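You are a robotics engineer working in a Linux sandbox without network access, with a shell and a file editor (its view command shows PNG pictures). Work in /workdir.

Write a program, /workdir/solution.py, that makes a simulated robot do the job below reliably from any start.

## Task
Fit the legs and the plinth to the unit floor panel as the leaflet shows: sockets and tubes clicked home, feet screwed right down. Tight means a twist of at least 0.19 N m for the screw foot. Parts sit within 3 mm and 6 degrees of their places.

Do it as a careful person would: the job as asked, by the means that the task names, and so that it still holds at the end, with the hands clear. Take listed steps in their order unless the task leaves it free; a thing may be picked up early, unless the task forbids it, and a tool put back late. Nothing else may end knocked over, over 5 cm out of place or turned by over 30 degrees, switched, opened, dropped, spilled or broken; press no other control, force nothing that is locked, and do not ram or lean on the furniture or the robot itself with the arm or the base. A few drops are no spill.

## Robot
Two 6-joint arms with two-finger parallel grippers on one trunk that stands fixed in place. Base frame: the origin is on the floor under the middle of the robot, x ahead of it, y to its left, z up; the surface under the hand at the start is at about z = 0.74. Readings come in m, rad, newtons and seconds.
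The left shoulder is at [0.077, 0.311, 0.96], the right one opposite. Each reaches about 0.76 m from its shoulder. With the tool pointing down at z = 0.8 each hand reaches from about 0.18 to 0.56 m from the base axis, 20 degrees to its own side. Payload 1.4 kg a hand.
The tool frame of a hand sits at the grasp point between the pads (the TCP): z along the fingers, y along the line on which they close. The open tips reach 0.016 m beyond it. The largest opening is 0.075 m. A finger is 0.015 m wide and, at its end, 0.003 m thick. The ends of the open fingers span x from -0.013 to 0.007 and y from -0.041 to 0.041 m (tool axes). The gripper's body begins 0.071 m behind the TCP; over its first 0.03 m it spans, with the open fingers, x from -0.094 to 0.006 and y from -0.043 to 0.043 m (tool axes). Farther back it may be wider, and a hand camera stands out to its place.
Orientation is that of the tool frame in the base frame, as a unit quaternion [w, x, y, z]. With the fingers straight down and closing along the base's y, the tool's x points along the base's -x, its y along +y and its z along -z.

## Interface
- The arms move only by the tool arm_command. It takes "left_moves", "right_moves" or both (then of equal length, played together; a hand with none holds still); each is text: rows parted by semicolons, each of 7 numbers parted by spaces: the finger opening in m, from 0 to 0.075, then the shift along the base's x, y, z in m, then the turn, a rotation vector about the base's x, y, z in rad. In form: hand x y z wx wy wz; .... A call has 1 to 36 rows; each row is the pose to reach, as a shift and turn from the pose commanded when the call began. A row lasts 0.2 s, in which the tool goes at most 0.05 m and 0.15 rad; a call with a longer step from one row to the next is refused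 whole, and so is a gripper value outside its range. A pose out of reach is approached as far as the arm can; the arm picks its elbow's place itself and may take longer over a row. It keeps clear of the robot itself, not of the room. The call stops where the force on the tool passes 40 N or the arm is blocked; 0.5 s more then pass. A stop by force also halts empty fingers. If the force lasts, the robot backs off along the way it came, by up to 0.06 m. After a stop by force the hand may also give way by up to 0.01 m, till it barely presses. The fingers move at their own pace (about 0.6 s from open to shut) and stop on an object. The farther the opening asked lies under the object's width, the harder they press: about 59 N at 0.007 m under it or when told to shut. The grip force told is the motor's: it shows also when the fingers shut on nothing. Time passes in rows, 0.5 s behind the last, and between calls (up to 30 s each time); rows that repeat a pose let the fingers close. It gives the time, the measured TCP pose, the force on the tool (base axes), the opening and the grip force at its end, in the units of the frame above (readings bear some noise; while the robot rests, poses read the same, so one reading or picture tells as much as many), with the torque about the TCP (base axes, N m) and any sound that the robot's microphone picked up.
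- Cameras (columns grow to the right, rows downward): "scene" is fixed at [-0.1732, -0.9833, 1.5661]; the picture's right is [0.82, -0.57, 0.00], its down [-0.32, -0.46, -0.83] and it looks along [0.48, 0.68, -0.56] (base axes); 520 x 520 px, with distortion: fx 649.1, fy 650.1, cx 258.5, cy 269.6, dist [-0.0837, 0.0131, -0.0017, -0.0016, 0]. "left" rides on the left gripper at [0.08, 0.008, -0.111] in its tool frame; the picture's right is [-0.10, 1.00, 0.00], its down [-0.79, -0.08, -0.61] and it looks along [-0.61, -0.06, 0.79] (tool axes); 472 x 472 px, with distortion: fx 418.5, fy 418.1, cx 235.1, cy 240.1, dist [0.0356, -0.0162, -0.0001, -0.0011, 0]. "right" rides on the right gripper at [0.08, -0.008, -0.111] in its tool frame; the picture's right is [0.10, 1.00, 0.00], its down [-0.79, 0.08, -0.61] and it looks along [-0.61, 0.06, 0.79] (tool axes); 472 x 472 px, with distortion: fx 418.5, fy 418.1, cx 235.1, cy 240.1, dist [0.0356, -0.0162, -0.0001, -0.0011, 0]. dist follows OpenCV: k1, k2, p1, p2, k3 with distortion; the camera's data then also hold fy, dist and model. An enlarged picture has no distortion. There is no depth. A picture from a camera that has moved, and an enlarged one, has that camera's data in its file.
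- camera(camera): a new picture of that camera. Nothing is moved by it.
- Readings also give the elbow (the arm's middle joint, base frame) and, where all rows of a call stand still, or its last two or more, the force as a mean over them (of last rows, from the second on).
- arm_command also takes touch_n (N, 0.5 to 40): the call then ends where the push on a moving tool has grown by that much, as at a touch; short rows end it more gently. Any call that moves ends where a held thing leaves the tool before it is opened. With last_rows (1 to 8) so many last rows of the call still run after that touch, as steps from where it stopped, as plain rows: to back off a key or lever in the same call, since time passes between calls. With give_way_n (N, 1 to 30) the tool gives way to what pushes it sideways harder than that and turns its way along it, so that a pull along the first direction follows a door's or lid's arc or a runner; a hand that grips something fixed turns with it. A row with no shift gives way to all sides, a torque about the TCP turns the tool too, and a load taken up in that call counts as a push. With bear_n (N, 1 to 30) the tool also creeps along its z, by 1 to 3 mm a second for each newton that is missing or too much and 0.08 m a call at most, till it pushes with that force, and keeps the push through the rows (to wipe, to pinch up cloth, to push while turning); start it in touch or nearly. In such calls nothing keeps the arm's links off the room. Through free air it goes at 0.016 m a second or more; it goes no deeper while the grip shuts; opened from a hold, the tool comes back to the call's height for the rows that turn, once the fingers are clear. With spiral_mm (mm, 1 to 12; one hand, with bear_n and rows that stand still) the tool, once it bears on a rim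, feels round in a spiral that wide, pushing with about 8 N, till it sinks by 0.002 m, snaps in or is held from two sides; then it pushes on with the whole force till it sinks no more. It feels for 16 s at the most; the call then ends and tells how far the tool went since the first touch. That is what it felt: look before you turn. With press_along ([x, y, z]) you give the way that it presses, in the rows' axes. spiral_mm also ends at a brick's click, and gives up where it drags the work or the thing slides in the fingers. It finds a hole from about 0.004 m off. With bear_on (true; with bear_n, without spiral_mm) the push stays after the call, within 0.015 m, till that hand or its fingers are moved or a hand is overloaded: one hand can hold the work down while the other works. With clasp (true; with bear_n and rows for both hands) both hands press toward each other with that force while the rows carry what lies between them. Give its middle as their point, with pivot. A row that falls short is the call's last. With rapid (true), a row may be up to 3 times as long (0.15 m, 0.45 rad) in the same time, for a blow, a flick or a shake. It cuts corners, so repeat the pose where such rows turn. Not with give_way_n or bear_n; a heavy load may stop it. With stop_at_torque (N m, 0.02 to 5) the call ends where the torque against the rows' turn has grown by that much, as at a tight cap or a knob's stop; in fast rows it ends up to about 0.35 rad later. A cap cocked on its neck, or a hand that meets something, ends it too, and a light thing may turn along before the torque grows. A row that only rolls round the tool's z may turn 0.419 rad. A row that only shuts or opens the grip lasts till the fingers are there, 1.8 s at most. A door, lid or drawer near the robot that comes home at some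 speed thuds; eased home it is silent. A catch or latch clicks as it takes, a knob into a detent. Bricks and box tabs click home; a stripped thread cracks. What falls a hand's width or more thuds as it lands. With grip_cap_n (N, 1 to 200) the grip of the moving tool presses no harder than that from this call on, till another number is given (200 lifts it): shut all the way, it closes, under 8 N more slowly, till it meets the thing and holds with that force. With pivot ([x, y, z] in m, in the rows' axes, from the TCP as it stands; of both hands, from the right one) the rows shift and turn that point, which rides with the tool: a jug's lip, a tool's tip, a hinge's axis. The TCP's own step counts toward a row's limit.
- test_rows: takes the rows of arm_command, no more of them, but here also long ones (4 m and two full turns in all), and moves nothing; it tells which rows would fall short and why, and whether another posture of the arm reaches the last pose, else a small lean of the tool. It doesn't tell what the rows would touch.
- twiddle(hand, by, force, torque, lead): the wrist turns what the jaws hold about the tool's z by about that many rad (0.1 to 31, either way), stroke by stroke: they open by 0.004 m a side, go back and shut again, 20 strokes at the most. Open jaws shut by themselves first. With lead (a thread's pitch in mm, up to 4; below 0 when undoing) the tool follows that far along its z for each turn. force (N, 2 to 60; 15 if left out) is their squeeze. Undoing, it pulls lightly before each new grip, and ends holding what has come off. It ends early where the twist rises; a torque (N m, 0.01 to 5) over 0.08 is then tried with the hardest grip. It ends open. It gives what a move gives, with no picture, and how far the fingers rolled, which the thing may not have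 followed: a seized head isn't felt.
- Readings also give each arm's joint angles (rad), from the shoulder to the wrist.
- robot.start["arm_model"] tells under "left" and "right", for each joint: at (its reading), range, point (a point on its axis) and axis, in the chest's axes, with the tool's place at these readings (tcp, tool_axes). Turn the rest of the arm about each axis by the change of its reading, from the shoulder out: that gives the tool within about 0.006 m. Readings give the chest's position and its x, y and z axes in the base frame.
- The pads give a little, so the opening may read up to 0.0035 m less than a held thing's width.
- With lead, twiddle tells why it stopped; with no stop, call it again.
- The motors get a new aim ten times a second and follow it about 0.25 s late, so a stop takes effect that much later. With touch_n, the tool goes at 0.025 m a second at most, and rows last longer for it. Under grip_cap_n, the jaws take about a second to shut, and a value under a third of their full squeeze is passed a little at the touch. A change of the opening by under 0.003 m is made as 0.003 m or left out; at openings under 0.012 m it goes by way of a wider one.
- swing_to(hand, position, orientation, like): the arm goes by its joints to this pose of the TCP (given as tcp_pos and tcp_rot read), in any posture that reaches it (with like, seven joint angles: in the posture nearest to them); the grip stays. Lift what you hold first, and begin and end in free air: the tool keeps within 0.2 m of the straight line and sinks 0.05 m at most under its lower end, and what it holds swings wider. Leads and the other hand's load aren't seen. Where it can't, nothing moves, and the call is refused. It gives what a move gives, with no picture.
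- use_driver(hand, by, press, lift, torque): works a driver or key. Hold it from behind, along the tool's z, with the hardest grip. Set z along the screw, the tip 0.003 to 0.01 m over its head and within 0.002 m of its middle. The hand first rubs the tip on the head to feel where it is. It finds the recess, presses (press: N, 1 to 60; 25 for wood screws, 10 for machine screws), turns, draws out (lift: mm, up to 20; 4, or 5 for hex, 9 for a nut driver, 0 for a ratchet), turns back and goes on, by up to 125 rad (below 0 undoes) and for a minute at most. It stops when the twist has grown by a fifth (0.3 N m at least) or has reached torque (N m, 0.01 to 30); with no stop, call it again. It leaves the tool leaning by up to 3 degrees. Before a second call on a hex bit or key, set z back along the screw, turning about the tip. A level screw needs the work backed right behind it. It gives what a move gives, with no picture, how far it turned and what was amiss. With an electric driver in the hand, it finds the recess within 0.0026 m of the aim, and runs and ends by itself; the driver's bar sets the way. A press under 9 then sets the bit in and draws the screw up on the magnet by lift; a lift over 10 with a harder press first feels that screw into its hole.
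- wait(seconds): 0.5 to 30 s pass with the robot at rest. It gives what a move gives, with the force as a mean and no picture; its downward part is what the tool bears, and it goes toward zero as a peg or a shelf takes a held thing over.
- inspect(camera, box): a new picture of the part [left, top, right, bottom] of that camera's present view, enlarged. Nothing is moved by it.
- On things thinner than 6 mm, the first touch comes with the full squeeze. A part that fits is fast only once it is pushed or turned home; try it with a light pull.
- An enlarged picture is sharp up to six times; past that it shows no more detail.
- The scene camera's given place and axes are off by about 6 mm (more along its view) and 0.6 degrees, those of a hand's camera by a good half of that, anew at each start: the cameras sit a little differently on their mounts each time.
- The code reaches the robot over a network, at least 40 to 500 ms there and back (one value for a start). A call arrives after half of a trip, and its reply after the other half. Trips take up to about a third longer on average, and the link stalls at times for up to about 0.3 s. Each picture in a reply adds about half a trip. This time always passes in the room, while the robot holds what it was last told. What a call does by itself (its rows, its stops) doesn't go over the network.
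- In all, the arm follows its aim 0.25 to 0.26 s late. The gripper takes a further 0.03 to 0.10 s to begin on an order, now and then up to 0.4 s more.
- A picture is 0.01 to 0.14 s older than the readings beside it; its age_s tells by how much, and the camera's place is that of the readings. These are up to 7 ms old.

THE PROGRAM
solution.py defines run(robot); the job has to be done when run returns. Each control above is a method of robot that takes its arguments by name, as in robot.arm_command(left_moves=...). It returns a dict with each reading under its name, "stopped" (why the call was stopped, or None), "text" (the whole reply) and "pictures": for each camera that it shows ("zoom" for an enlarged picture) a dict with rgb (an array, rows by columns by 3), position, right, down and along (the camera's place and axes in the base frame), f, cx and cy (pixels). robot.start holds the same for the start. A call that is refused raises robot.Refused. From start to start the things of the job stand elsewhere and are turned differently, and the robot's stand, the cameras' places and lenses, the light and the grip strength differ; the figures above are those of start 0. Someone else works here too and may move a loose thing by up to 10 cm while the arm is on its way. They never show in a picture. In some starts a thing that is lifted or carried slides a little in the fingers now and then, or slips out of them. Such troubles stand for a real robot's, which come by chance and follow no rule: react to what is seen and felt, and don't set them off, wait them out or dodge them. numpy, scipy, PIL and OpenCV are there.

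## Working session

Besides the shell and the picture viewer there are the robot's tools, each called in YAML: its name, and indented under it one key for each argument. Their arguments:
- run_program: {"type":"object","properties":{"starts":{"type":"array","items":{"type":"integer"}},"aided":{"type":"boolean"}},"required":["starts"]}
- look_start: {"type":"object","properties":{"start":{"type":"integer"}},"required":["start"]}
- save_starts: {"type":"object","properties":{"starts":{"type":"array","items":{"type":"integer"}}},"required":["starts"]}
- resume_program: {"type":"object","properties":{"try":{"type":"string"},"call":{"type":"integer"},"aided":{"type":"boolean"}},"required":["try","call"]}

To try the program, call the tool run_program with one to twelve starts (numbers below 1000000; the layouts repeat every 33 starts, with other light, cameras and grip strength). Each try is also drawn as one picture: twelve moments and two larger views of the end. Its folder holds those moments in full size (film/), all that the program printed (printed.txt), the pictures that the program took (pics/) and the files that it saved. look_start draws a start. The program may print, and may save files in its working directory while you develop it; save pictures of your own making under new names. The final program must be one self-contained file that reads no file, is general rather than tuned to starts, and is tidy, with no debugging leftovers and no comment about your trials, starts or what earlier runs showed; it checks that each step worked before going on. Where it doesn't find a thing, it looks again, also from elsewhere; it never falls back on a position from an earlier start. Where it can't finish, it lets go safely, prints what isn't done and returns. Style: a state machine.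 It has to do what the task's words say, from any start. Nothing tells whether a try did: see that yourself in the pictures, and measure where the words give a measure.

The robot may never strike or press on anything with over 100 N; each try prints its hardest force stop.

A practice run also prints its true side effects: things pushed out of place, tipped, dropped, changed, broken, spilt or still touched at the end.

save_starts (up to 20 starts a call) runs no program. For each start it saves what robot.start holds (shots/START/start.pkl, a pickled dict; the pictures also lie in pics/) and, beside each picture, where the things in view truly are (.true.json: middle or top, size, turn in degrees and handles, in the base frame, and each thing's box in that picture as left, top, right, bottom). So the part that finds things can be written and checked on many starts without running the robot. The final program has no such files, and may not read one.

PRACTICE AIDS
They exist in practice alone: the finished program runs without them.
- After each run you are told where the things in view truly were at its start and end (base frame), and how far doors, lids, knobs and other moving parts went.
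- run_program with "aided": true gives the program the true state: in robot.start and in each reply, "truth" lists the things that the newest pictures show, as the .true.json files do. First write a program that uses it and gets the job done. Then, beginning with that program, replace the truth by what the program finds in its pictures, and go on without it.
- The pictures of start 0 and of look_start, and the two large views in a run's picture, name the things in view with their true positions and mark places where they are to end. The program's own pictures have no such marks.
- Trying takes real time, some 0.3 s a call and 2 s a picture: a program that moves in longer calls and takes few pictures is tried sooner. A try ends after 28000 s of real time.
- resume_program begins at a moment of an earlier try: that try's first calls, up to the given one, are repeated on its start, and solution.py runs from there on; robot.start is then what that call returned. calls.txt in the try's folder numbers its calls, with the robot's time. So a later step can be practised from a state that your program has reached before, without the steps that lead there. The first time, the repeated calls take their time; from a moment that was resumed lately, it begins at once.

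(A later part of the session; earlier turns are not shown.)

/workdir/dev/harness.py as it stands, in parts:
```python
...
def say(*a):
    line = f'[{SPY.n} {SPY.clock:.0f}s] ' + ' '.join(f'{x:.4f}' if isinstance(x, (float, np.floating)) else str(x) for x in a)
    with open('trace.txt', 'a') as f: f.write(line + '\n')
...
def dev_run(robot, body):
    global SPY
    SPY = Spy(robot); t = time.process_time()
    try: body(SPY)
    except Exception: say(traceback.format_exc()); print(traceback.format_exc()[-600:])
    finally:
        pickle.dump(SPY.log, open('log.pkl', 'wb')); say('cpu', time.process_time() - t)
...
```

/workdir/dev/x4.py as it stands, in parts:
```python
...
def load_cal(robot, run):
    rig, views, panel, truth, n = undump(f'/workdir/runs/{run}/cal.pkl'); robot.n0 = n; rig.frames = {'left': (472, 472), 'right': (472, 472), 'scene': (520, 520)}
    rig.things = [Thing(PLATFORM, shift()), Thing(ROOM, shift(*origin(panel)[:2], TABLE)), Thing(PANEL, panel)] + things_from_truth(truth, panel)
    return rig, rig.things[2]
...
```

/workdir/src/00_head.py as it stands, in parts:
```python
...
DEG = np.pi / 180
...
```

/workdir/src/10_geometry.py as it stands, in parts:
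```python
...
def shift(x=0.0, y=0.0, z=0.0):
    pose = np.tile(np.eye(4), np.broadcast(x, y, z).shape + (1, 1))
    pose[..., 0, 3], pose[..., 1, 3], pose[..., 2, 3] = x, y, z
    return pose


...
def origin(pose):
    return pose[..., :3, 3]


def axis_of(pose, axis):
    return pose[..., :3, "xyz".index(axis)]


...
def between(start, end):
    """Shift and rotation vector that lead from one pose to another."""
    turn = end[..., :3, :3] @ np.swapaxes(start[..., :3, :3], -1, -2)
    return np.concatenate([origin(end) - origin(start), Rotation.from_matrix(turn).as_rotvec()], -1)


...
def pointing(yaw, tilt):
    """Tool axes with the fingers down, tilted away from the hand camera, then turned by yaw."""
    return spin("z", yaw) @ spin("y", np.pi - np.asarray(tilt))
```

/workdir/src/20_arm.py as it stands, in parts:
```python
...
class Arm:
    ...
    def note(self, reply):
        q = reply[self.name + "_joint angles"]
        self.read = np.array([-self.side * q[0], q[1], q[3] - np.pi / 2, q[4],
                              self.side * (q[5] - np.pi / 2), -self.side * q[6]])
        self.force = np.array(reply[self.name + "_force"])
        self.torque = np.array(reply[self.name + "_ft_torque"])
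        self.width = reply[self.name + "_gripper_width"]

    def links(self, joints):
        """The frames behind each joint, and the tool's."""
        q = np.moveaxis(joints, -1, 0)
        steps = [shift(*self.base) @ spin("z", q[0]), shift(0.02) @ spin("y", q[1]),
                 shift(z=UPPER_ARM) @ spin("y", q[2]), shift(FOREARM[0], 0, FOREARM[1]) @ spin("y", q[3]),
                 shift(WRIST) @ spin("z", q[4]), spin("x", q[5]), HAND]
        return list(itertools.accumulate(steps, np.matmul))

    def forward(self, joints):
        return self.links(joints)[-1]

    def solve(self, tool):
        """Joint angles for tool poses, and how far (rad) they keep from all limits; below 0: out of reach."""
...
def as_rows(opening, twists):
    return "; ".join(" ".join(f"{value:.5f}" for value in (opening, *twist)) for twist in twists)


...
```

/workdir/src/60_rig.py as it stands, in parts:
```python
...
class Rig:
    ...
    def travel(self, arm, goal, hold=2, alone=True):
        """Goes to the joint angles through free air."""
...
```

```bash
cd /workdir; cat src/40_vision.py src/50_planner.py
```

```text
# ---------------------------------------------------------------- pictures

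FINGER = np.array([(0.005, 0.0, 0.0165), (-0.011, 0.0, 0.0165), (0.005, 0.004, 0.0165), (-0.011, 0.004, 0.0165),
                   (0.008, 0.0, -0.071), (-0.066, 0.0, -0.071), (0.008, 0.02, -0.071), (-0.066, 0.02, -0.071)])
PALM = Piece((-94, 10), (-70, 70), (-101, -62)).corners


class View:
    """An undistorted picture with its camera's true pose; for a hand camera also what the hand hides."""

    def __init__(self, picture, arm=None, cast=0.3):
        self.rgb = cv2.GaussianBlur(np.ascontiguousarray(picture["rgb"][..., :3]), (0, 0), 0.7)
        self.focal, self.centre = picture["f"], np.array([picture["cx"], picture["cy"]])
        self.size = np.array(self.rgb.shape[1::-1])
        self.white = np.percentile(self.rgb[::4, ::4, :2].mean(-1), 90)
        self.pose, self.arm, self.cast = camera_pose(picture), arm, cast
        if arm:
            self.read = arm.solve(self.pose @ inverse(arm.given_mount))[0]
            self.lag, self.width = arm.lag.copy(), arm.width
            self.aim()

    def aim(self):
        self.tool = self.arm.forward(self.arm.true(self.read, self.lag))
        self.pose = self.tool @ self.arm.mount

    def project(self, points):
        seen = (points - origin(self.pose)) @ self.pose[:3, :3]
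        return self.centre + self.focal * seen[..., :2] / np.maximum(seen[..., 2:], 0.01)

    def ground(self, pixels, height):
        rays = np.c_[(pixels - self.centre) / self.focal, np.ones(len(pixels))] @ self.pose[:3, :3].T
        return origin(self.pose) + rays * (height - self.pose[2, 3]) / np.minimum(rays[:, 2:], -0.01)

    def sample(self, pixels, image=None, outside=0):
        image, pixels = self.rgb if image is None else image, pixels.astype(np.float32)
        return cv2.remap(image, pixels[..., 0], pixels[..., 1], cv2.INTER_LINEAR, borderValue=outside)

    def tones(self, rgb):
        """Brightness (the table has about 1) and warmth (the table has about 0, wood 0.45) of colours."""
        rgb = rgb.astype(np.float32)
        return (rgb[..., 0] + rgb[..., 1]) / (2 * self.white), np.log((rgb[..., 0] + 3) / (rgb[..., 2] + 3)) - self.cast

    def paint(self, mask, corners):
        hull = cv2.convexHull(np.clip(self.project(corners), -2e4, 2e4).astype(np.float32))
        cv2.fillConvexPoly(mask, np.round(hull * 16).astype(np.int32), 255, shift=4)

    def silhouette(self, things):
        mask = np.zeros(self.rgb.shape[:2], np.uint8)
        for thing in things:
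            if (thing.middle - origin(self.pose)) @ axis_of(self.pose, "z") > 0.03:
                for piece in thing.kind.pieces:
                    self.paint(mask, place(thing.pose, piece.corners))
        return mask

    def hidden(self, things=(), margin=4):
        """Where the hand, or one of the things, covers the picture."""
        mask = self.silhouette(things)
        if self.arm:
            finger = FINGER + (0, self.width / 2, 0)
            for corners in (finger, finger * (1, -1, 1), PALM):
                self.paint(mask, place(self.tool, corners))
        return cv2.dilate(mask, np.ones((2 * margin + 1,) * 2, np.uint8))

    def outline(self, kind, pose, spacing=4):
        """Points (thing's frame) on the silhouette, their outward normals in the picture, and the edges' tones."""
        if kind.tone == "wood":
            return self.board_outline(kind, pose)
        points, normals = [], []
        for piece in kind.pieces:
            pixels = self.project(place(pose, piece.corners))
            ring = cv2.convexHull(pixels.astype(np.float32), clockwise=False, returnPoints=False)[:, 0]
            ring = np.append(ring, ring[0])
            sides = np.diff(pixels[ring], axis=0)
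            run = np.append(0, np.cumsum(norm(sides)))
            marks = np.arange(spacing / 2, run[-1], max(spacing, run[-1] / 160))
            points.append(np.array([np.interp(marks, run, column) for column in piece.corners[ring].T]).T)
            sides = sides[np.searchsorted(run, marks) - 1]
            normals.append(sides[:, ::-1] * (1, -1) / norm(sides)[:, None])
        points, normals = np.vstack(points), np.vstack(normals)
        beside = self.project(place(pose, points)) + 2.5 * normals
        free = self.sample(beside[None], self.silhouette([Thing(kind, pose)]), 255)[0] == 0
        return points[free], normals[free], np.full(free.sum(), kind.tone)

    def board_outline(self, kind, pose):
        """The top edges of a wooden board, and the rims of the panel's holes."""
        half, eye = kind.pieces[0].half, place(inverse(pose), origin(self.pose)[None])[0]
        points, along, outward, tones = [], [], [], []
        for axis, sign in itertools.product((0, 1), (1, -1)):
            out, run = sign * np.eye(3)[axis], np.eye(3)[1 - axis]
            beyond = eye @ out - half[axis]
            banded = kind is PANEL and out[1] > 0
            if banded or not 0 < beyond < 0.03:
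                points += list(out * half + np.linspace(-0.96, 0.96, 40)[:, None] * run * half)
                along, outward = along + [run] * 40, outward + [out] * 40
                tones += ["crease" if banded or beyond > 0 else "wood"] * 40
        for hole, angle in itertools.product(HOLES if kind is PANEL else (), np.arange(20) * np.pi / 10):
            spoke = np.array([np.cos(angle), np.sin(angle), 0])
            points.append(hole + HOLE_RADIUS * spoke)
            along, outward, tones = along + [np.cross(UP, spoke)], outward + [-spoke], tones + ["hole"]
        points = np.array(points)
        pixels, ahead, outside = (self.project(place(pose, points + 1e-4 * np.array(step))) for step in (0, along, outward))
        normals = (ahead - pixels)[:, ::-1] * (1, -1)
        normals *= (np.sign(np.sum((outside - pixels) * normals, 1)) / (norm(normals) + 1e-12))[:, None]
        return points, normals, np.array(tones)

    def edges(self, pixels, normals, tones, reach, hidden):
        """How far along each normal an edge of that tone lies, and whether there is one within reach."""
        pitch = max(0.5, reach / 20)
        steps = pitch * np.arange(-int(reach / pitch) - 7, int(reach / pitch) + 8)
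        lines = pixels[:, None] + steps[:, None] * normals[:, None]
        light, warmth = self.tones(self.sample(lines))
        covered = self.sample(lines, hidden, 255) > 0
        tint = light * (1 - np.exp(-warmth))
        light_in, warm_in, light_out, warm_out = light[:, :-12], warmth[:, :-12], light[:, 12:], warmth[:, 12:]
        styles = {"black": (-light, (light_in < 0.5) & (warm_in < 0.15) & (light_out > 1.3 * light_in), 0.04),
                  "wood": (tint, (warm_in > 0.25) & (warm_out < warm_in - 0.15) & (light_out > 0.4), 0.04),
                  "crease": (light, warm_in > 0.25, 0.05),
                  "hole": (light, (warm_in > 0.25) & (reach <= 8), 0.05),
                  "grey": (-tint, (warm_in < -0.07) & (warm_out > warm_in + 0.07), 0.015),
                  "navy": (-light, (warm_in < -0.55) & (warm_out > warm_in + 0.2), 0.02)}
        score, least = np.zeros(light_in.shape), np.zeros(len(pixels))
        for tone in set(tones):
            signal, likely, faintest = styles[tone]
            rows = tones == tone
            score[rows], least[rows] = ((signal[:, 4:-8] - signal[:, 8:-4]) * likely)[rows], faintest
        score[covered[:, :-12] | covered[:, 12:] | covered[:, 6:-6]] = 0
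        steps, rows = steps[6:-6], np.arange(len(pixels))
        best = np.argmax(score * np.exp(-0.5 * (steps / reach) ** 2), 1).clip(1, len(steps) - 2)
        before, peak, after = score[rows, best - 1], score[rows, best], score[rows, best + 1]
        fine = np.clip(0.5 * (before - after) / np.minimum(before - 2 * peak + after, -1e-9), -1, 1)
        offsets = steps[best] + pitch * fine
        return offsets, (peak > least) & (np.abs(offsets) < reach), ~covered[:, len(steps) // 2 + 6]


class Fit:
    """The pose at which a thing's outline lies on the edges in some views.

    spread: how far the start pose may be off, as shifts along and turns about the base's axes at the pivot.
    """

    def __init__(self, views, kind, start, spread, reaches=(12, 6, 3, 2), others=(), pivot=None):
        pivot = Thing(kind, start).middle if pivot is None else pivot
        spread, twist = np.array(spread, float), np.zeros(6)
        masks = [view.hidden(others) for view in views]
        self.pose, self.matched, self.share, self.information = start, 0, 0.0, np.zeros((6, 6))
        for reach in reaches:
            slopes, misses, shown = [np.zeros((0, 6))], [np.zeros(0)], 0
            for view, mask in zip(views, masks):
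                points, normals, tones = view.outline(kind, self.pose)
                if len(points):
                    points = place(self.pose, points)
                    offsets, found, visible = view.edges(view.project(points), normals, tones, reach, mask)
                    slopes.append(self.slopes(view, points, normals, pivot + twist[:3])[found])
                    misses.append(offsets[found])
                    shown += visible.sum()
            slopes, misses, step = np.vstack(slopes) * spread, np.concatenate(misses), np.zeros(6)
            scale = 0.3 + reach / 6
            for _ in range(4):
                weights = 0.25 / (scale ** 2 + (misses - slopes @ step) ** 2)
                normal = slopes.T @ (slopes * weights[:, None])
                step = np.linalg.solve(normal + np.eye(6), slopes.T @ (weights * misses) - twist / (spread + 1e-12))
            self.pose = twisted(self.pose, step * spread, pivot + twist[:3])
            twist += step * spread
            self.matched = int(np.sum(np.abs(misses - slopes @ step) < 1.2))
            self.share, self.shown = self.matched / max(shown, 20), shown
            self.information = normal / (np.outer(spread, spread) + 1e-24)
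            self.doubt = np.sqrt(np.diag(np.linalg.inv(normal + np.eye(6)))) * spread

    @staticmethod
    def slopes(view, points, normals, pivot):
        """How far the points move along their normals in the picture, for each part of a twist."""
        seen = (points - origin(view.pose)) @ view.pose[:3, :3]
        push = np.c_[normals, -np.sum(normals * seen[:, :2], 1) / seen[:, 2]] * view.focal / seen[:, 2:]
        push = push @ view.pose[:3, :3].T
        return np.c_[push, np.cross(points - pivot, push)]


class Map:
    """The table top as a raster, onto which views are laid."""

    def __init__(self, cell):
        self.cell = cell
        self.xs, self.ys = np.arange(0.15, 0.9, cell), np.arange(-0.75, 0.75, cell)

    def lay(self, view, height, things=()):
        """Brightness, warmth and what is in sight, as they would be if everything lay at that height."""
        pixels = view.project(np.stack(np.meshgrid(self.xs, self.ys, height, indexing="ij"), -1)[:, :, 0])
        return (*view.tones(view.sample(pixels)), view.sample(pixels, view.hidden(things), 255) == 0)

    def match(self, evidence, half, turns):
        """Score and pose of the rectangle that has most evidence inside and least around it."""
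        count = int((norm(half) + 0.02) / self.cell)
        x, y = np.meshgrid(*[self.cell * np.arange(-count, count + 1)] * 2, indexing="ij")
        best = (-np.inf, None)
        for turn in turns:
            beyond = np.maximum(np.abs(x * np.cos(turn) + y * np.sin(turn)) - half[0],
                                np.abs(y * np.cos(turn) - x * np.sin(turn)) - half[1])
            inside, rim = beyond < 0, (beyond > 0) & (beyond < 0.015)
            stencil = (0.7 * inside / inside.sum() - 0.3 * rim / rim.sum()).astype(np.float32)
            scores = cv2.filter2D(evidence.astype(np.float32), -1, stencil, borderType=cv2.BORDER_CONSTANT)
            i, j = np.unravel_index(np.argmax(scores), scores.shape)
            if scores[i, j] > best[0]:
                best = (scores[i, j], shift(self.xs[i], self.ys[j]) @ spin("z", turn))
        return best

    def wood(self, views, height, things=()):
        """From 1 where the views show wood to -1 where they show bare table."""
        total, count = 0.0, 0.01
        for view in views:
            light, warmth, seen = self.lay(view, height, things)
            telling = seen & (light > 0.35) & (warmth > -0.12)
            total, count = total + telling * np.clip((warmth - 0.22) * 8, -1, 1), count + telling
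        return total / count


def colour_cast(views):
    """How warm the bare table looks to the camera of these views."""
    table, tones = Map(0.008), []
    for view in views:
        light, warmth, seen = table.lay(view, TABLE)
        seen &= (np.abs(table.xs - 0.5) < 0.16)[:, None] & (np.abs(table.ys) < 0.5) & (light > 0.55)
        tones.append(warmth[seen] + view.cast)
    tones = np.concatenate(tones)
    levels = np.arange(-0.3, 0.9, 0.01)
    near = [np.mean(np.abs(tones[:, None] - levels - above) < within, 0) for above, within in ((0, 0.04), (0.47, 0.12))]
    return float(levels[np.argmax(near[0] * (near[1] + 0.02))])
# ---------------------------------------------------------------- keeping clear

def hand_balls(opening):
    """Balls (x, y, z, radius in the tool's frame) that cover the fingers, the gripper and its camera."""
    back, across = grid([0, 0.08, 0.17, 0.28, 0.42, 0.58, 0.76, 0.93], [0, 0.5, 1])
    radius = 0.0018 + 0.007 * back
    finger = np.c_[0.006 - radius - across * (0.018 + 0.054 * back - 2 * radius), opening / 2 + radius,
                   0.0142 - 0.085 * back, radius]
    x, y = grid([-0.08, -0.056, -0.032, -0.008], [-0.031, 0, 0.031])
    body = np.c_[x, y, np.full(12, -0.086), np.full(12, 0.018)]
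    rest = [(-0.044, 0, -0.125, 0.04), (-0.044, 0, -0.165, 0.04), (0.092, 0, -0.126, 0.027),
            (0.055, 0, -0.132, 0.012), (0.02, 0, -0.138, 0.012)]
    return np.vstack([finger, finger * (1, -1, 1, 1), body, rest])


def arm_balls(links):
    """Centres of balls along the wrist and forearm."""
    elbow, joint, wrist = (origin(links[k]) for k in (2, 3, 4))
    motor = wrist + 0.06 * axis_of(links[3], "z")
    return np.stack([motor, joint, (2 * joint + elbow) / 3, (joint + 2 * elbow) / 3, elbow], -2)


def room_around(points, radii, things):
    """The least distance of each set of balls from the table and the things."""
    least = np.minimum((points[..., 2] - radii).min(-1) - TABLE, 0.05)
    for thing in things:
        near = norm(points - thing.middle) - radii < thing.kind.radius + least[..., None]
        if near.any():
            local = place(inverse(thing.pose), points[near])
            gaps = np.full(near.shape, np.inf)
            gaps[near] = np.min([piece.distance(local) for piece in thing.kind.pieces], 0)
            least = np.minimum(least, (gaps - radii).min(-1))
    return least


def clearance(arm, joints, things, opening=None, load=None):
    """How far the arm, and the load (a thing in the tool's frame), keep from everything; 0.05 at most."""
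    links = arm.links(joints)
    balls = hand_balls(arm.opening if opening is None else opening)
    if load:
        balls = np.vstack([balls, np.c_[place(load.pose, load.kind.skin), np.zeros(len(load.kind.skin))]])
    points = np.concatenate([place(links[-1], balls[:, :3]), arm_balls(links)], -2)
    return room_around(points, np.append(balls[:, 3], [0.05] * 5), things)


def arm_as_thing(arm):
    links = arm.links(arm.joints)
    centres = np.vstack([place(links[-1], np.array([(-0.02, 0, -0.04), (-0.04, 0, -0.13), (0.07, 0, -0.12)])),
                         arm_balls(links)]) * 1000
    return Thing(Kind("other arm", None, [cylinder(65, z - 65, z + 65, x, y) for x, y, z in centres]), shift())


def joint_line(arm, corners, step=0.04):
    """Joint angles along straight pieces between the corners, without the first."""
    path = []
    for start, end in zip(corners[:-1], corners[1:]):
        tools = arm.forward(np.linspace(start, end, 6))
        steps = between(tools[:-1], tools[1:])
        count = int(5 * max(norm(steps[:, :3]).max(), 0.33 * norm(steps[:, 3:]).max()) / step) + 1
        path.append(np.linspace(start, end, count + 1)[1:])
    return np.vstack(path)


def route(arm, goal, things, margin=0.018):
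    """A path of joint angles to the goal that keeps clear of the things, or None."""
    start = arm.joints
    ends = clearance(arm, np.array([start, goal]), things, load=arm.load)
    places = origin(arm.forward(np.array([start, goal])))

    def is_clear(corners):
        path = joint_line(arm, corners, 0.012)
        away = norm(origin(arm.forward(path))[:, None] - places)
        needed = np.minimum(margin, (ends - 0.002 + 0.15 * away).min(1))
        return np.all(clearance(arm, path, things, load=arm.load) > needed)

    def raised(joints, by):
        """The hand that much higher, drawn in and tilted as far as it takes."""
        tool, outward = arm.forward(joints), spin("z", joints[0])
        for inward, tilt in sorted(itertools.product((0, 0.03, 0.07, 0.14), np.arange(0, 0.9, 0.15)),
                                   key=lambda pair: pair[0] + pair[1] / 4):
            twist = np.r_[by * UP - inward * axis_of(outward, "x"), -tilt * axis_of(outward, "y")]
            found, room = arm.solve(twisted(tool, twist, origin(tool)))
            if room > 0.02:
                return found
        return joints

    if is_clear([start, goal]):
        return joint_line(arm, [start, goal])
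    rises = (0, 0.04, 0.08, 0.13, 0.19, 0.26)
    tops = [[raised(end, by) if by else end for by in rises] for end in (start, goal)]
    for i, j in sorted(itertools.product(range(len(rises)), repeat=2), key=sum)[1:]:
        if is_clear([start, tops[0][i], tops[1][j], goal]):
            return joint_line(arm, [start, tops[0][i], tops[1][j], goal])
    chance = np.random.default_rng(0)
    for _ in range(60):
        i, j = chance.integers(0, 4, 2)
        via = np.clip((tops[0][4] + tops[1][4]) / 2 + chance.normal(0, 0.35, 6), LOWEST + 0.15, HIGHEST - 0.15)
        if is_clear([start, tops[0][i], via, tops[1][j], goal]):
            return joint_line(arm, [start, tops[0][i], via, tops[1][j], goal])
    return None


def viewpoints(arm, points, distances, things, count=1500, pixel=(0.0, -0.15), margin=0.03):
    """Free postures, drawn by lot, whose hand camera looks at one of the points."""
    chance = np.random.default_rng(1)
    aims = np.atleast_2d(points)[chance.integers(0, len(np.atleast_2d(points)), count)]
    bearing = np.arctan2(aims[:, 1] - arm.base[1], aims[:, 0] - arm.base[0])
    tools = (pointing(bearing + chance.uniform(-0.9, 0.9, count), chance.uniform(-0.5, 0.7, count))
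             @ spin("z", chance.uniform(-1.3, 1.3, count)))
    cameras = tools @ arm.mount
    sights = cameras[:, :3, :3] @ np.append(pixel, 1)
    tools = moved(tools, aims - sights * chance.uniform(*distances, (count, 1)) - origin(cameras))
    joints, room = arm.solve(tools)
    joints = joints[room > 0.08]
    return joints[clearance(arm, joints, things, load=arm.load) > margin]


# ---------------------------------------------------------------- grips

PAD = np.array([-0.003, 0.0, 0.008])
YAWS = spin("z", np.arange(0, 360, 10) * DEG)
WIDTHS = {SOCKET: 0.042, TUBE: 0.032, FOOT: 0.055, CLIP: 0.042}


def grip_styles(kind):
    """Tool poses in the thing's frame that close across its axis, to be turned by any of YAWS."""
    heights = {SOCKET: [0.0235], TUBE: [0.065, 0.082], FOOT: [0.031], CLIP: [0.0115]}[kind]
    tilts, heights = grid(np.arange(-90, 91, 10) if kind is TUBE else np.arange(-30, 61, 5), heights)
    if kind in (SOCKET, CLIP):
        heights = heights + 0.003 * np.minimum(np.abs(tilts) / 25, 1)
    return shift(z=heights) @ pointing(0, tilts * DEG) @ shift(*-PAD)


def opening_for(kind):
    return min(WIDTHS[kind] + 0.026, OPEN)


def way_out(tools, rise):
    """The tool poses straight above, and from there farther back and up, where the hand waits and looks."""
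    back = UP - axis_of(tools, "z")
    risen = moved(tools, rise * UP)
    return risen, moved(risen, 0.04 * back / norm(back)[..., None])


def effort(arm, tools, rise, things, opening):
    """How awkward it is to work at the tool poses and to come and go; infinite where it can't be done."""
    joints, room = arm.solve(np.array([tools, *way_out(tools, rise)]))
    room, gap = room.min(0), np.zeros(tools.shape[:-2])
    able = room > 0.03
    if able.any():
        gap[able] = clearance(arm, joints[:, able], things, opening).min(0)
    cost = (lean_of(tools @ spin("x", np.pi)) ** 2 + 3 * tools[..., 2, 1] ** 2 + 0.1 * joints[0, ..., 5] ** 2
            + 0.1 * joints[0, ..., 4] ** 2 + 0.03 / np.maximum(room, 0.01) + np.maximum(1 - gap / 0.009, 0) ** 2)
    return np.where(able & (gap > 0.001), cost, np.inf)
```

```bash
cd /workdir; cat src/60_rig.py src/65_calibration.py dev/x3.py dev/harness.py dev/lib.py dev/build.sh dev/ed.py
```

```text
# ---------------------------------------------------------------- moving and looking

class Rig:
    """Both arms with their cameras, and what is known of the things around them."""

    def __init__(self, robot):
        self.robot = robot
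        self.arms = [Arm(name, robot.start) for name in ("right", "left")]
        self.casts = {"right": 0.3, "left": 0.3, "scene": 0.3}
        self.frames = {name: picture["rgb"].shape[:2] for name, picture in robot.start["pictures"].items()}
        self.unseen = Thing(UNSEEN, shift())
        self.things = [Thing(PLATFORM, shift()), self.unseen]

    def other(self, arm):
        return self.arms[1 - self.arms.index(arm)]

    def obstacles(self, *left_out):
        return [thing for thing in self.things if thing not in left_out]

    def resting(self, arm):
        return np.array([0.45 * arm.side, -0.2, 0.25, 1.35, 0, 0])

    def park(self, arm):
        if np.abs(arm.joints - self.resting(arm)).max() > 0.2:
            self.travel(arm, self.resting(arm), hold=0, alone=False)

    def travel(self, arm, goal, hold=2, alone=True):
        """Goes to the joint angles through free air."""
        if alone:
            self.park(self.other(arm))
        for _ in range(3):
            path = route(arm, goal, self.things + [arm_as_thing(self.other(arm))])
            if path is None:
                raise Setback(f"no free way for the {arm.name} arm")
            if not drive(self.robot, {arm: path}, hold)["stopped"]:
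                return
        raise Setback(f"the {arm.name} arm was stopped on its way")

    def settle(self, arm, tool, within=0.0007):
        """Nudges the arm until the tool is at the pose."""
        for _ in range(3):
            miss = between(arm.tool, tool)
            if norm(miss[:3]) < within and norm(miss[3:]) < 12 * within:
                break
            drive(self.robot, {arm: arm.solve(tool)[0]})

    def look(self, arm=None, box=None):
        """A picture by the arm's camera, or by the scene camera."""
        name = arm.name if arm else "scene"
        rows, columns = self.frames[name]
        reply = self.robot.inspect(camera=name, box=box or [0, 0, columns, rows])
        return View(reply["pictures"]["zoom"], arm, self.casts[name])

    def tour(self, arm, postures):
        """A picture from each posture, nearest first."""
        postures, views = list(postures), []
        while postures:
            goal = postures.pop(int(np.argmin([norm(joints - arm.joints) for joints in postures])))
            self.travel(arm, goal)
            views.append(self.look(arm))
        return views

    def balance(self, name, views):
        self.casts[name] = colour_cast(views)
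        for view in views:
            view.cast = self.casts[name]
# ---------------------------------------------------------------- calibration on the panel

def varied(postures, count):
    """So many of the postures, as unlike each other as can be."""
    scaled = postures / (postures.std(0) + 1e-6)
    chosen = [int(np.argmin(norm(scaled - scaled.mean(0))))]
    while len(chosen) < min(count, len(postures)):
        chosen.append(int(np.argmax(norm(scaled[:, None] - scaled[chosen]).min(1))))
    return postures[chosen]


def sight_panel(view, panel, reaches):
    """The panel's pose as one view shows it."""
    return Fit([view], PANEL, panel, [0.015] * 3 + [0.05] * 3, reaches, pivot=origin(view.pose))


def rough_panel(view, panel):
    """The panel's pose in a view whose camera may point several degrees amiss."""
    light, warmth = view.tones(view.rgb[::4, ::4])
    evidence = np.clip((warmth - 0.22) * 8, -1, 1) * (light > 0.35) * (view.hidden()[::4, ::4] == 0)
    best = (-np.inf, panel)
    for roll in np.array([-5, 0, 5]) * DEG:
        rolled = twisted(panel, np.r_[0, 0, 0, roll * axis_of(view.pose, "z")], origin(view.pose))
        stencil = view.silhouette([Thing(PANEL, rolled)])[::4, ::4].astype(np.float32)
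        scores = cv2.matchTemplate(np.pad(evidence, 18).astype(np.float32), stencil, cv2.TM_CCORR)
        down, right = (np.array(np.unravel_index(np.argmax(scores), scores.shape)) - 18) * 4 / view.focal
        turn = right * axis_of(view.pose, "y") - down * axis_of(view.pose, "x")
        best = max(best, (scores.max(), twisted(rolled, np.r_[0, 0, 0, turn], origin(view.pose))), key=lambda b: b[0])
    return best[1]


def adjust(arms, sightings, panel):
    """Sets the arms' offsets, sag and camera mounts so that all sightings agree on one panel, and returns its pose."""
    spread = np.concatenate([[0.03] * 2 + [0.1]] + [np.r_[np.array([2, 2, 2, 2, 2, 2.5]) * DEG, [0.004] * 3,
                             [0.3 * DEG] * 3, np.array([0.03, 0.15, 0.3, 0.6]) * DEG]] * len(arms))
    usual_flex = np.array([0.05, 0.05, 1.0, 0.7]) * DEG
    noise = np.diag([0.001] * 3 + [0.003] * 3) ** 2
    batches = []
    for arm in arms:
        own = [(view, fit) for view, fit in sightings if view.arm is arm]
        whiten = [np.linalg.cholesky(np.linalg.inv(np.linalg.inv(fit.information + np.eye(6)) + noise)).T for _, fit in own]
        batches.append((np.array([view.read for view, _ in own]), np.array([view.lag for view, _ in own]),
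                        np.array([inverse(fit.pose) @ view.pose for view, fit in own]), np.array(whiten)))

    def apply(values):
        values = values * spread
        for arm, own in zip(arms, values[3:].reshape(len(arms), -1)):
            arm.offset, arm.flex[1:5] = own[:6], usual_flex + own[12:]
            arm.mount = twisted(arm.given_mount, own[6:12], origin(arm.given_mount))
        return twisted(panel, np.r_[values[:2], 0, 0, 0, values[2]], origin(panel))

    def misfits(values):
        pose = apply(values)
        return [np.einsum("kij,kj->ki", whiten, between(pose @ seen, arm.forward(arm.true(read, lag)) @ arm.mount))
                for arm, (read, lag, seen, whiten) in zip(arms, batches)]

    values, trust = np.zeros(len(spread)), np.ones(len(sightings))
    for _ in range(4):
        values = least_squares(lambda v: np.r_[(np.vstack(misfits(v)) * trust[:, None]).ravel(), v], values, max_nfev=4).x
        errors = norm(np.vstack(misfits(values)))
        trust = 1 / np.hypot(1, errors / max(4.0, np.median(errors)))**2
    return apply(values), errors


def calibrate(arms, views, panel):
    """Calibrates the arms on views of the panel. Returns its pose and the views that agree with it."""
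    sightings = []
    for view in views:
        rough = rough_panel(view, panel)
        sightings.append([sight_panel(view, rough @ spin("z", turn), (24, 16, 10, 8, 5, 3, 2)) for turn in (0, np.pi)])
    way = int(np.argmax(np.sum([[fit.matched for fit in pair] for pair in sightings], 0)))
    panel, fits = panel @ spin("z", way * np.pi), [pair[way] for pair in sightings]
    for _ in range(2):
        good = [(view, fit) for view, fit in zip(views, fits) if fit.matched > 60 and fit.share > 0.45]
        if min(sum(view.arm is arm for view, _ in good) for arm in arms) < 5:
            raise Setback("the panel was seen too seldom")
        panel, errors = adjust(arms, good, panel)
        for view in views:
            view.aim()
        fits = [sight_panel(view, panel, (10, 6, 3, 2)) for view in views]
    return panel, errors
def sweep(rig, arm):
    S = []
    for b, r in itertools.product((-35, -5, 25, 55), (0.24, 0.4)):
        T = shift(*arm.base[:2], 0.955) @ spin('z', b * DEG * arm.side) @ shift(r) @ pointing(0, np.arange(-0.4, 0.5, 0.05))
        j, room = arm.solve(T); S.append(j[np.argmax(room > 0.08)])
    return rig.tour(arm, S)
def body(robot):
    rig = Rig(robot); views = []
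    for arm in rig.arms:
        arm.opening = 0.012; own = sweep(rig, arm); rig.balance(arm.name, own); views += own
    table = Map(0.005)
    score, pose = table.match(table.wood(views, TABLE + 0.018), PANEL.pieces[0].half[:2], np.arange(0, 180, 4) * DEG)
    panel = moved(pose, (TABLE + 0.018) * UP); tr = true_things(robot.truth, 'panel')
    say('panel', score, origin(panel), heading(panel) / DEG, tr, rig.casts)
    for arm in rig.arms[::-1]:
        pts = origin(panel) + np.array([(x, y, 0) for x in (-0.03, 0.02) for y in (-0.05, 0, 0.05)])
        P = viewpoints(arm, pts, (0.26, 0.42), rig.things, 3000, margin=0.012); say(len(P))
        views += rig.tour(arm, varied(P, 12))
    dump((rig, views, panel), 'raw.pkl')
    t = time.process_time(); panel, errors = calibrate(rig.arms, views, panel)
    say('cal', origin(panel), heading(panel) / DEG, errors.round(1), time.process_time() - t)
    for arm in rig.arms: say(arm.offset / DEG, origin(arm.mount) - origin(arm.given_mount), arm.friction / DEG)
    truth = {}
    for r in [robot.start] + [l[2] for l in robot.log]:
        for t in r.get('truth') or []: truth[t['name'], tuple(np.round(t['centre'], 2))] = t
    dump((rig, views, panel, list(truth.values()), robot.n), 'cal.pkl')
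def run(robot): dev_run(robot, body)

# ================================================================ DEV HARNESS
import pickle, time, os, sys, traceback
np.set_printoptions(precision=4, suppress=True, linewidth=170)
class Spy:
    def __init__(s, robot):
        s.r = robot; s.start = robot.start; s.Refused = robot.Refused; s.log = []; s.truth = robot.start.get('truth'); s.clock = robot.start.get('clock', 0); s.n0 = 0; s.pics = 0
    def __getattr__(s, name):
        if name.startswith('__'): raise AttributeError(name)
        def call(**kw):
            r = getattr(s.r, name)(**kw)
            d = {k: v for k, v in r.items() if k != 'pictures'}
            s.log.append((name, kw, d)); s.clock = r.get('clock', s.clock); s.reply = r
            if r.get('truth'): s.truth = r['truth']
            if r.get('stopped') or 'out of reach' in r['text'] or 'click' in r['text'] or 'thud' in r['text'] or 'crack' in r['text']:
                say('  !', name, r.get('stopped'), '|', ' '.join(l for l in r['text'].split('\n') if not l.startswith(('left_', 'right_', 'chest', 'clock')))[:300])
            return r
        return call
    @property
    def n(s): return s.n0 + len(s.log)
SPY = None
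def say(*a):
    line = f'[{SPY.n} {SPY.clock:.0f}s] ' + ' '.join(f'{x:.4f}' if isinstance(x, (float, np.floating)) else str(x) for x in a)
    with open('trace.txt', 'a') as f: f.write(line + '\n')
class Pk(pickle.Pickler):
    def persistent_id(s, o):
        if isinstance(o, Spy): return ('spy',)
        if isinstance(o, type) and o.__name__ in globals() and globals()[o.__name__] is o: return ('g', o.__name__)
        if isinstance(o, Kind):
            for k, v in globals().items():
                if v is o: return ('g', k)
class Un(pickle.Unpickler):
    def persistent_load(s, p): return SPY if p[0] == 'spy' else globals()[p[1]]
def dump(o, name):
    with open(name, 'wb') as f: Pk(f).dump(o)
def undump(name):
    with open(name, 'rb') as f: return Un(f).load()
def dev_run(robot, body):
    global SPY
    SPY = Spy(robot); t = time.process_time()
    try: body(SPY)
    except Exception: say(traceback.format_exc()); print(traceback.format_exc()[-600:])
    finally:
        pickle.dump(SPY.log, open('log.pkl', 'wb')); say('cpu', time.process_time() - t)
def true_things(truth, name): return [t for t in truth if name in t['name']]
def things_from_truth(truth, panel):
    tp = true_things(truth, 'panel')[0]
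    M = panel @ inverse(shift(*tp['centre'][:2], 0.758) @ spin('z', tp['yaw'] * DEG)); out = []
    for t in truth:
        kind = {'leg socket': SOCKET, 'leg tube': TUBE, 'screw foot': FOOT, 'plinth clip': CLIP, 'short navy plinth': PLINTH, 'leg parts holder': HOLDER}.get(t['name'])
        if kind is None: continue
        T = M @ shift(*t['centre']) @ spin('z', t['yaw'] * DEG) @ spin('y', t['tilt'] * DEG) @ shift(*-kind.middle)
        out.append(Thing(kind, T))
    return out
import glob
for _f in sorted(glob.glob('/workdir/src/*.py'))+['/workdir/dev/harness.py']: exec(compile(open(_f).read(),_f,'exec'))
def overlay(view,things,scale=1.0,colour=(0,255,0),hand=False,im=None):
    if im is None: im=cv2.resize(view.rgb[:,:,::-1],None,fx=scale,fy=scale,interpolation=cv2.INTER_CUBIC).copy()
    for t in things:
        if t.kind.tone is None or (t.middle-origin(view.pose))@axis_of(view.pose,'z')<.03: continue
        X,n,_=view.outline(t.kind,t.pose)
        if len(X):
            for u in (view.project(place(t.pose,X))+.5)*scale-.5:
                if np.abs(u).max()<5000: cv2.circle(im,tuple(np.round(u*4).astype(int).tolist()),3,colour,-1,cv2.LINE_AA,2)
    if hand:
        for c in cv2.findContours(view.hidden(margin=0),cv2.RETR_LIST,cv2.CHAIN_APPROX_SIMPLE)[0]: cv2.polylines(im,[((c+.5)*scale).astype(np.int32)],True,(0,0,255),1)
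    return im
def sheet(ims,cols=4,out='/tmp/a.png'):
    h,w=ims[0].shape[:2]; ims=[cv2.resize(i,(w,h),interpolation=cv2.INTER_AREA) for i in ims]; ims+=[np.zeros_like(ims[0])]*(-len(ims)%cols)
    cv2.imwrite(out,np.vstack([np.hstack(ims[i:i+cols]) for i in range(0,len(ims),cols)]))
#!/bin/bash
# usage: build.sh experiment.py | final
cd /workdir
if [ "$1" = final ]; then python3 - <<'P'
import glob
open('solution.py','w').write('\n\n'.join(open(f).read() for f in sorted(glob.glob('src/*.py'))))
P
else (for f in src/*.py; do cat $f; echo; done; cat dev/harness.py; for f in "$@"; do cat dev/$f; done) > solution.py; fi
python3 -m py_compile solution.py
def sub(f,a,b):
    f='/workdir/src/'+f if '/' not in f else f
    s=open(f).read(); assert s.count(a)==1,(f,s.count(a),a); open(f,'w').write(s.replace(a,b))
def cut(f,a,b,new):
    f='/workdir/src/'+f if '/' not in f else f
    s=open(f).read(); i=s.index(a); j=s.index(b,i) if b else len(s); open(f,'w').write(s[:i]+new+s[j:])
```

```bash
cd /workdir
cat > dev/x6.py <<'E'
def jac(arm):
    L = arm.links(arm.read); A = np.array([axis_of(L[j], a) for j, a in enumerate('zyyyzx')]); P = np.array([origin(l) for l in L[:6]])
    return np.c_[np.cross(A, origin(L[-1]) - P), A].T
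def jpath(rig, arm, us, **kw):
    tw = between(arm.forward(arm.u), arm.forward(np.array(us))); arm.u = us[-1]
    r = rig.robot.arm_command(**{arm.name + '_moves': as_rows(arm.opening, tw)}, **kw); arm.note(r); return r
def body(robot):
    rig, panel = load_cal(robot, '012_start0'); arm = rig.arms[0]; rng = np.random.default_rng(0)
    T = shift(0.5, -0.15, 0.9) @ pointing(0.3, 0.4); rig.travel(arm, arm.solve(T)[0]); arm.u = u0 = arm.read + arm.lag * arm.band(arm.read)
    band = arm.band(arm.read); sg = np.array([1, 1, 1, -1, 1, 1])
    for d, rows in ((0.7, 1), (1.5, 1), (3, 1), (1.5, 3), (3, 4)):
        out = []
        for k in range(8):
            u = u0 + rng.uniform(-0.5, 0.5, 6) * DEG; a = u - sg * (2 * band + d * DEG + rng.uniform(-0.3, 0.3, 6) * DEG)
            jpath(rig, arm, [(arm.u + a) / 2, a, a]); q = arm.read
            n = max(rows, 2 if d > 2 else 1)
            jpath(rig, arm, list(np.linspace(a, u, n + 1)[1:]) + [u] * 2); out.append(np.r_[u - arm.read, arm.read - q] / DEG)
        out = np.array(out); say(d, rows, 'mean', out.mean(0).round(2), 'std', out.std(0)[:6].round(2))
    K = np.array([80, 80, 80, 10, 10, 10.])
    for k in range(10):
        u = u0 + rng.uniform(-1.5, 1.5, 6) * DEG; jpath(rig, arm, [u] * 4)
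        say((-np.linalg.solve(jac(arm).T, K * (arm.u - arm.read))).round(2), np.r_[arm.force, arm.torque])
def run(robot): dev_run(robot, body)
E
dev/build.sh x4.py x6.py
```

```text
(no output)
```

resume_program:
  try: "012_start0"
  call: 83
  aided: true

```text
start 0: the program ran to its end; ended at 156 s after 20 calls; force stops 0; side effects: none; picture: runs/016_start0/film.png
truly, at the start (base frame, m): unit floor panel middle [0.501, -0.015, 0.749], turned -88.0 degrees; plinth clip middle [0.542, 0.445, 0.748], turned -51.0 degrees; plinth clip middle [0.399, -0.47, 0.748], turned 49.0 degrees; short navy plinth middle [0.702, -0.009, 0.805], turned -85.0 degrees; leg socket middle [0.483, 0.308, 0.768], turned -93.0 degrees; leg tube middle [0.37, 0.21, 0.756], turned 180.0 degrees; screw foot middle [0.657, 0.243, 0.76], turned 87.0 degrees; leg socket middle [0.472, -0.235, 0.768], turned -90.0 degrees; leg tube middle [0.346, -0.135, 0.756], turned -103.0 degrees; screw foot middle [0.539, -0.442, 0.76], turned -22.0 degrees; leg socket middle [0.479, 0.22, 0.768], turned -93.0 degrees; leg tube middle [0.369, 0.306, 0.756], turned -60.0 degrees; screw foot middle [0.35, 0.388, 0.76], turned -84.0 degrees; leg socket middle [0.472, -0.323, 0.768], turned -90.0 degrees; leg tube middle [0.352, -0.299, 0.756], turned -131.0 degrees; screw foot middle [0.651, -0.26, 0.76], turned -146.0 degrees
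truly, at the end (base frame, m): unit floor panel middle [0.501, -0.015, 0.749], turned -88.0 degrees; plinth clip middle [0.542, 0.445, 0.748], turned -51.0 degrees; plinth clip middle [0.399, -0.47, 0.748], turned 49.0 degrees; short navy plinth middle [0.702, -0.009, 0.805], turned -85.0 degrees; leg tube middle [0.37, 0.21, 0.756], turned 180.0 degrees; screw foot middle [0.657, 0.243, 0.76], turned 87.0 degrees; leg socket middle [0.472, -0.235, 0.768], turned -90.0 degrees; leg tube middle [0.346, -0.135, 0.756], turned -103.0 degrees; screw foot middle [0.539, -0.442, 0.76], turned -22.0 degrees; leg socket middle [0.479, 0.22, 0.768], turned -93.0 degrees; leg tube middle [0.369, 0.306, 0.756], turned -60.0 degrees; screw foot middle [0.35, 0.388, 0.76], turned -84.0 degrees; leg socket middle [0.472, -0.323, 0.768], turned -90.0 degrees; leg tube middle [0.352, -0.299, 0.756], turned -131.0 degrees; screw foot middle [0.651, -0.26, 0.76], turned -146.0 degrees; leg parts holder middle [0.516, -0.279, 0.751], turned -90.0 degrees
* 2); out.append(np.r_[u - arm.read, arm.read - q] / DEG)
    ~~~~~^^^^^^^^^^^^^^^^^^^^^^^^^^^^^^^^^^^^^^^^^^^^^^^^^^^^^^^^
  File "solution.py", line 960, in jpath
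    r = rig.robot.arm_command(**{arm.name + '_moves': as_rows(arm.opening, tw)}, **kw); arm.note(r); return r
  File "solution.py", line 869, in call
    r = getattr(s.r, name)(**kw)
           ~~~~~~~~~~~~^^
Refused: row 1 steps farther than a row can; nothing moved
```

```bash
cd /workdir; cut -c1-700 $(ls -d runs/0*|tail -1)/trace.txt
```

```text
[101 155s] 0.7000 1 mean [ 0.33  1.75  1.09 -1.29  0.58  0.62  0.79  0.84  0.94 -0.7   0.72  0.81] std [0.13 0.16 0.37 0.35 0.12 0.16]
[102 156s] Traceback (most recent call last):
  File "solution.py", line 899, in dev_run
    try: body(SPY)
         ~~~~^^^^^
  File "solution.py", line 971, in body
    jpath(rig, arm, list(np.linspace(a, u, n + 1)[1:]) + [u] * 2); out.append(np.r_[u - arm.read, arm.read - q] / DEG)
    ~~~~~^^^^^^^^^^^^^^^^^^^^^^^^^^^^^^^^^^^^^^^^^^^^^^^^^^^^^^^^
  File "solution.py", line 960, in jpath
    r = rig.robot.arm_command(**{arm.name + '_moves': as_rows(arm.opening, tw)}, **kw); arm.note(r); return r
  File "solution.py", line 869, in call
    r = getattr(s.r, name)(**kw)
           ~~~~~~~~~~~~^^
Refused: row 1 steps farther than a row can; nothing moved

[102 156s] cpu 0.1075
```

```bash
cd /workdir; python3 - <<'E'
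s=open('dev/x6.py').read()
s=s.replace("as_rows(arm.opening, tw)}, **kw)","as_rows(arm.opening, tw)}, rapid=True, **kw)")
s=s.replace("for d, rows in ((0.7, 1), (1.5, 1), (3, 1), (1.5, 3), (3, 4)):","for d, rows, sgn in ((0.7, 1, -1), (1.5, 1, 1), (1.5, 1, -1), (3, 1, 1), (3, 1, -1), (1.5, 3, 1), (3, 4, 1), (3, 4, -1), (3, 12, 1)):")
s=s.replace("a = u - sg *","a = u - sgn * sg *").replace("say(d, rows,","say(d, rows, sgn,").replace("range(8)","range(10)")
open('dev/x6.py','w').write(s)
E
dev/build.sh x4.py x6.py
```

```text
(no output)
```

resume_program:
  try: "012_start0"
  call: 83

```text
start 0: the program ran to its end; ended at 433 s after 192 calls; force stops 0; side effects: none; picture: runs/017_start0/film.png
truly, at the start (base frame, m): unit floor panel middle [0.501, -0.015, 0.749], turned -88.0 degrees; plinth clip middle [0.542, 0.445, 0.748], turned -51.0 degrees; plinth clip middle [0.399, -0.47, 0.748], turned 49.0 degrees; short navy plinth middle [0.702, -0.009, 0.805], turned -85.0 degrees; leg socket middle [0.483, 0.308, 0.768], turned -93.0 degrees; leg tube middle [0.37, 0.21, 0.756], turned 180.0 degrees; screw foot middle [0.657, 0.243, 0.76], turned 87.0 degrees; leg socket middle [0.472, -0.235, 0.768], turned -90.0 degrees; leg tube middle [0.346, -0.135, 0.756], turned -103.0 degrees; screw foot middle [0.539, -0.442, 0.76], turned -22.0 degrees; leg socket middle [0.479, 0.22, 0.768], turned -93.0 degrees; leg tube middle [0.369, 0.306, 0.756], turned -60.0 degrees; screw foot middle [0.35, 0.388, 0.76], turned -84.0 degrees; leg socket middle [0.472, -0.323, 0.768], turned -90.0 degrees; leg tube middle [0.352, -0.299, 0.756], turned -131.0 degrees; screw foot middle [0.651, -0.26, 0.76], turned -146.0 degrees
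truly, at the end (base frame, m): unit floor panel middle [0.501, -0.015, 0.749], turned -88.0 degrees; plinth clip middle [0.542, 0.445, 0.748], turned -51.0 degrees; plinth clip middle [0.399, -0.47, 0.748], turned 49.0 degrees; short navy plinth middle [0.702, -0.009, 0.805], turned -85.0 degrees; leg tube middle [0.37, 0.21, 0.756], turned 180.0 degrees; screw foot middle [0.657, 0.243, 0.76], turned 87.0 degrees; leg socket middle [0.472, -0.235, 0.768], turned -90.0 degrees; leg tube middle [0.346, -0.135, 0.756], turned -103.0 degrees; screw foot middle [0.539, -0.442, 0.76], turned -22.0 degrees; leg socket middle [0.479, 0.22, 0.768], turned -93.0 degrees; leg tube middle [0.369, 0.306, 0.756], turned -60.0 degrees; screw foot middle [0.35, 0.388, 0.76], turned -84.0 degrees; leg socket middle [0.472, -0.323, 0.768], turned -90.0 degrees; leg tube middle [0.352, -0.299, 0.756], turned -131.0 degrees; screw foot middle [0.651, -0.26, 0.76], turned -146.0 degrees; leg parts holder middle [0.516, -0.279, 0.751], turned -90.0 degrees
```

```bash
cd /workdir; cut -c1-700 $(ls -d runs/0*|tail -1)/trace.txt
```

```text
[105 160s] 0.7000 1 -1 mean [-0.47 -1.27 -0.69  0.39 -0.88 -0.93 -0.68 -0.57 -1.17  0.93 -0.72 -0.78] std [0.12 0.27 0.35 0.19 0.1  0.11]
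[125 187s] 1.5000 1 1 mean [ 0.22  1.33  0.98 -1.09  0.58  0.62  1.72  1.96  2.18 -1.56  1.43  1.57] std [0.24 0.33 0.64 0.47 0.15 0.13]
[145 214s] 1.5000 1 -1 mean [-0.38 -1.04 -0.57  0.52 -0.79 -1.   -1.66 -1.71 -2.41  1.66 -1.51 -1.54] std [0.17 0.38 0.54 0.33 0.11 0.16]
[165 242s] 3 1 1 mean [ 0.01  1.09  0.72 -1.04  0.65  0.53  3.52  4.27  4.24 -2.86  2.8   3.04] std [0.17 0.26 0.64 0.43 0.12 0.14]
[185 271s] 3 1 -1 mean [-0.21 -0.46 -0.65  0.63 -0.93 -1.   -3.48 -3.98 -4.18  3.16 -2.78 -2.97] std [0.12 0.38 0.41 0.25 0.07 0.12]
[205 302s] 1.5000 3 1 mean [ 0.34  1.63  0.89 -1.05  0.63  0.68  1.55  1.91  2.04 -1.6   1.46  1.51] std [0.09 0.17 0.21 0.17 0.12 0.16]
[225 336s] 3 4 1 mean [ 0.3   1.52  1.01 -1.16  0.64  0.64  3.28  3.82  3.88 -2.88  2.75  3.05] std [0.12 0.16 0.3  0.17 0.13 0.15]
[245 369s] 3 4 -1 mean [-0.36 -0.91 -0.71  0.53 -0.85 -0.98 -3.27 -3.53 -3.82  2.84 -2.99 -2.89] std [0.13 0.23 0.29 0.18 0.13 0.14]
[265 418s] 3 12 1 mean [ 0.37  1.71  1.14 -1.3   0.64  0.63  3.24  3.48  3.75 -2.76  2.87  3.04] std [0.09 0.11 0.28 0.23 0.09 0.12]
[266 419s] [ 3.49  0.01  4.46 -0.23  1.11  0.11] [-2.1  -1.3  -0.4  -0.04 -0.01  0.01]
[267 420s] [ 1.59  1.13  5.87 -0.34  0.74  0.08] [-1.2   0.    0.4   0.   -0.03  0.05]
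[268 422s] [-7.11 -1.79  1.32  0.38 -1.33  0.09] [-4.8  -1.9  -0.9  -0.01  0.06  0.09]
[269 424s] [-0.04  0.81  1.67 -0.01  0.22 -0.12] [-2.1  -0.4  -1.2   0.05  0.01 -0.01]
[270 425s] [ 3.22  0.27  0.47  0.04  0.86 -0.07] [-0.4  -0.5  -1.4   0.1  -0.01 -0.06]
[271 427s] [ 9.77  2.42  5.26 -0.58  2.6  -0.09] [ 3.5   1.5   1.6   0.05 -0.05 -0.08]
[272 428s] [-5.51 -0.16 -1.21  0.13 -1.44  0.03] [-1.7  -0.6  -0.7   0.01 -0.06  0.03]
[273 430s] [-1.6   0.28  3.46 -0.19 -0.22 -0.08] [ 2.1   1.1   2.4  -0.07  0.01  0.03]
[274 431s] [-11.57  -2.09  -0.79   0.51  -2.8   -0.02] [-3.4  -1.7  -1.1  -0.09 -0.06  0.06]
[275 433s] [ 9.45  2.16  2.1  -0.8   2.53  0.11] [ 4.5   0.7  -0.1  -0.07  0.04  0.05]
[275 433s] cpu 0.5283
```

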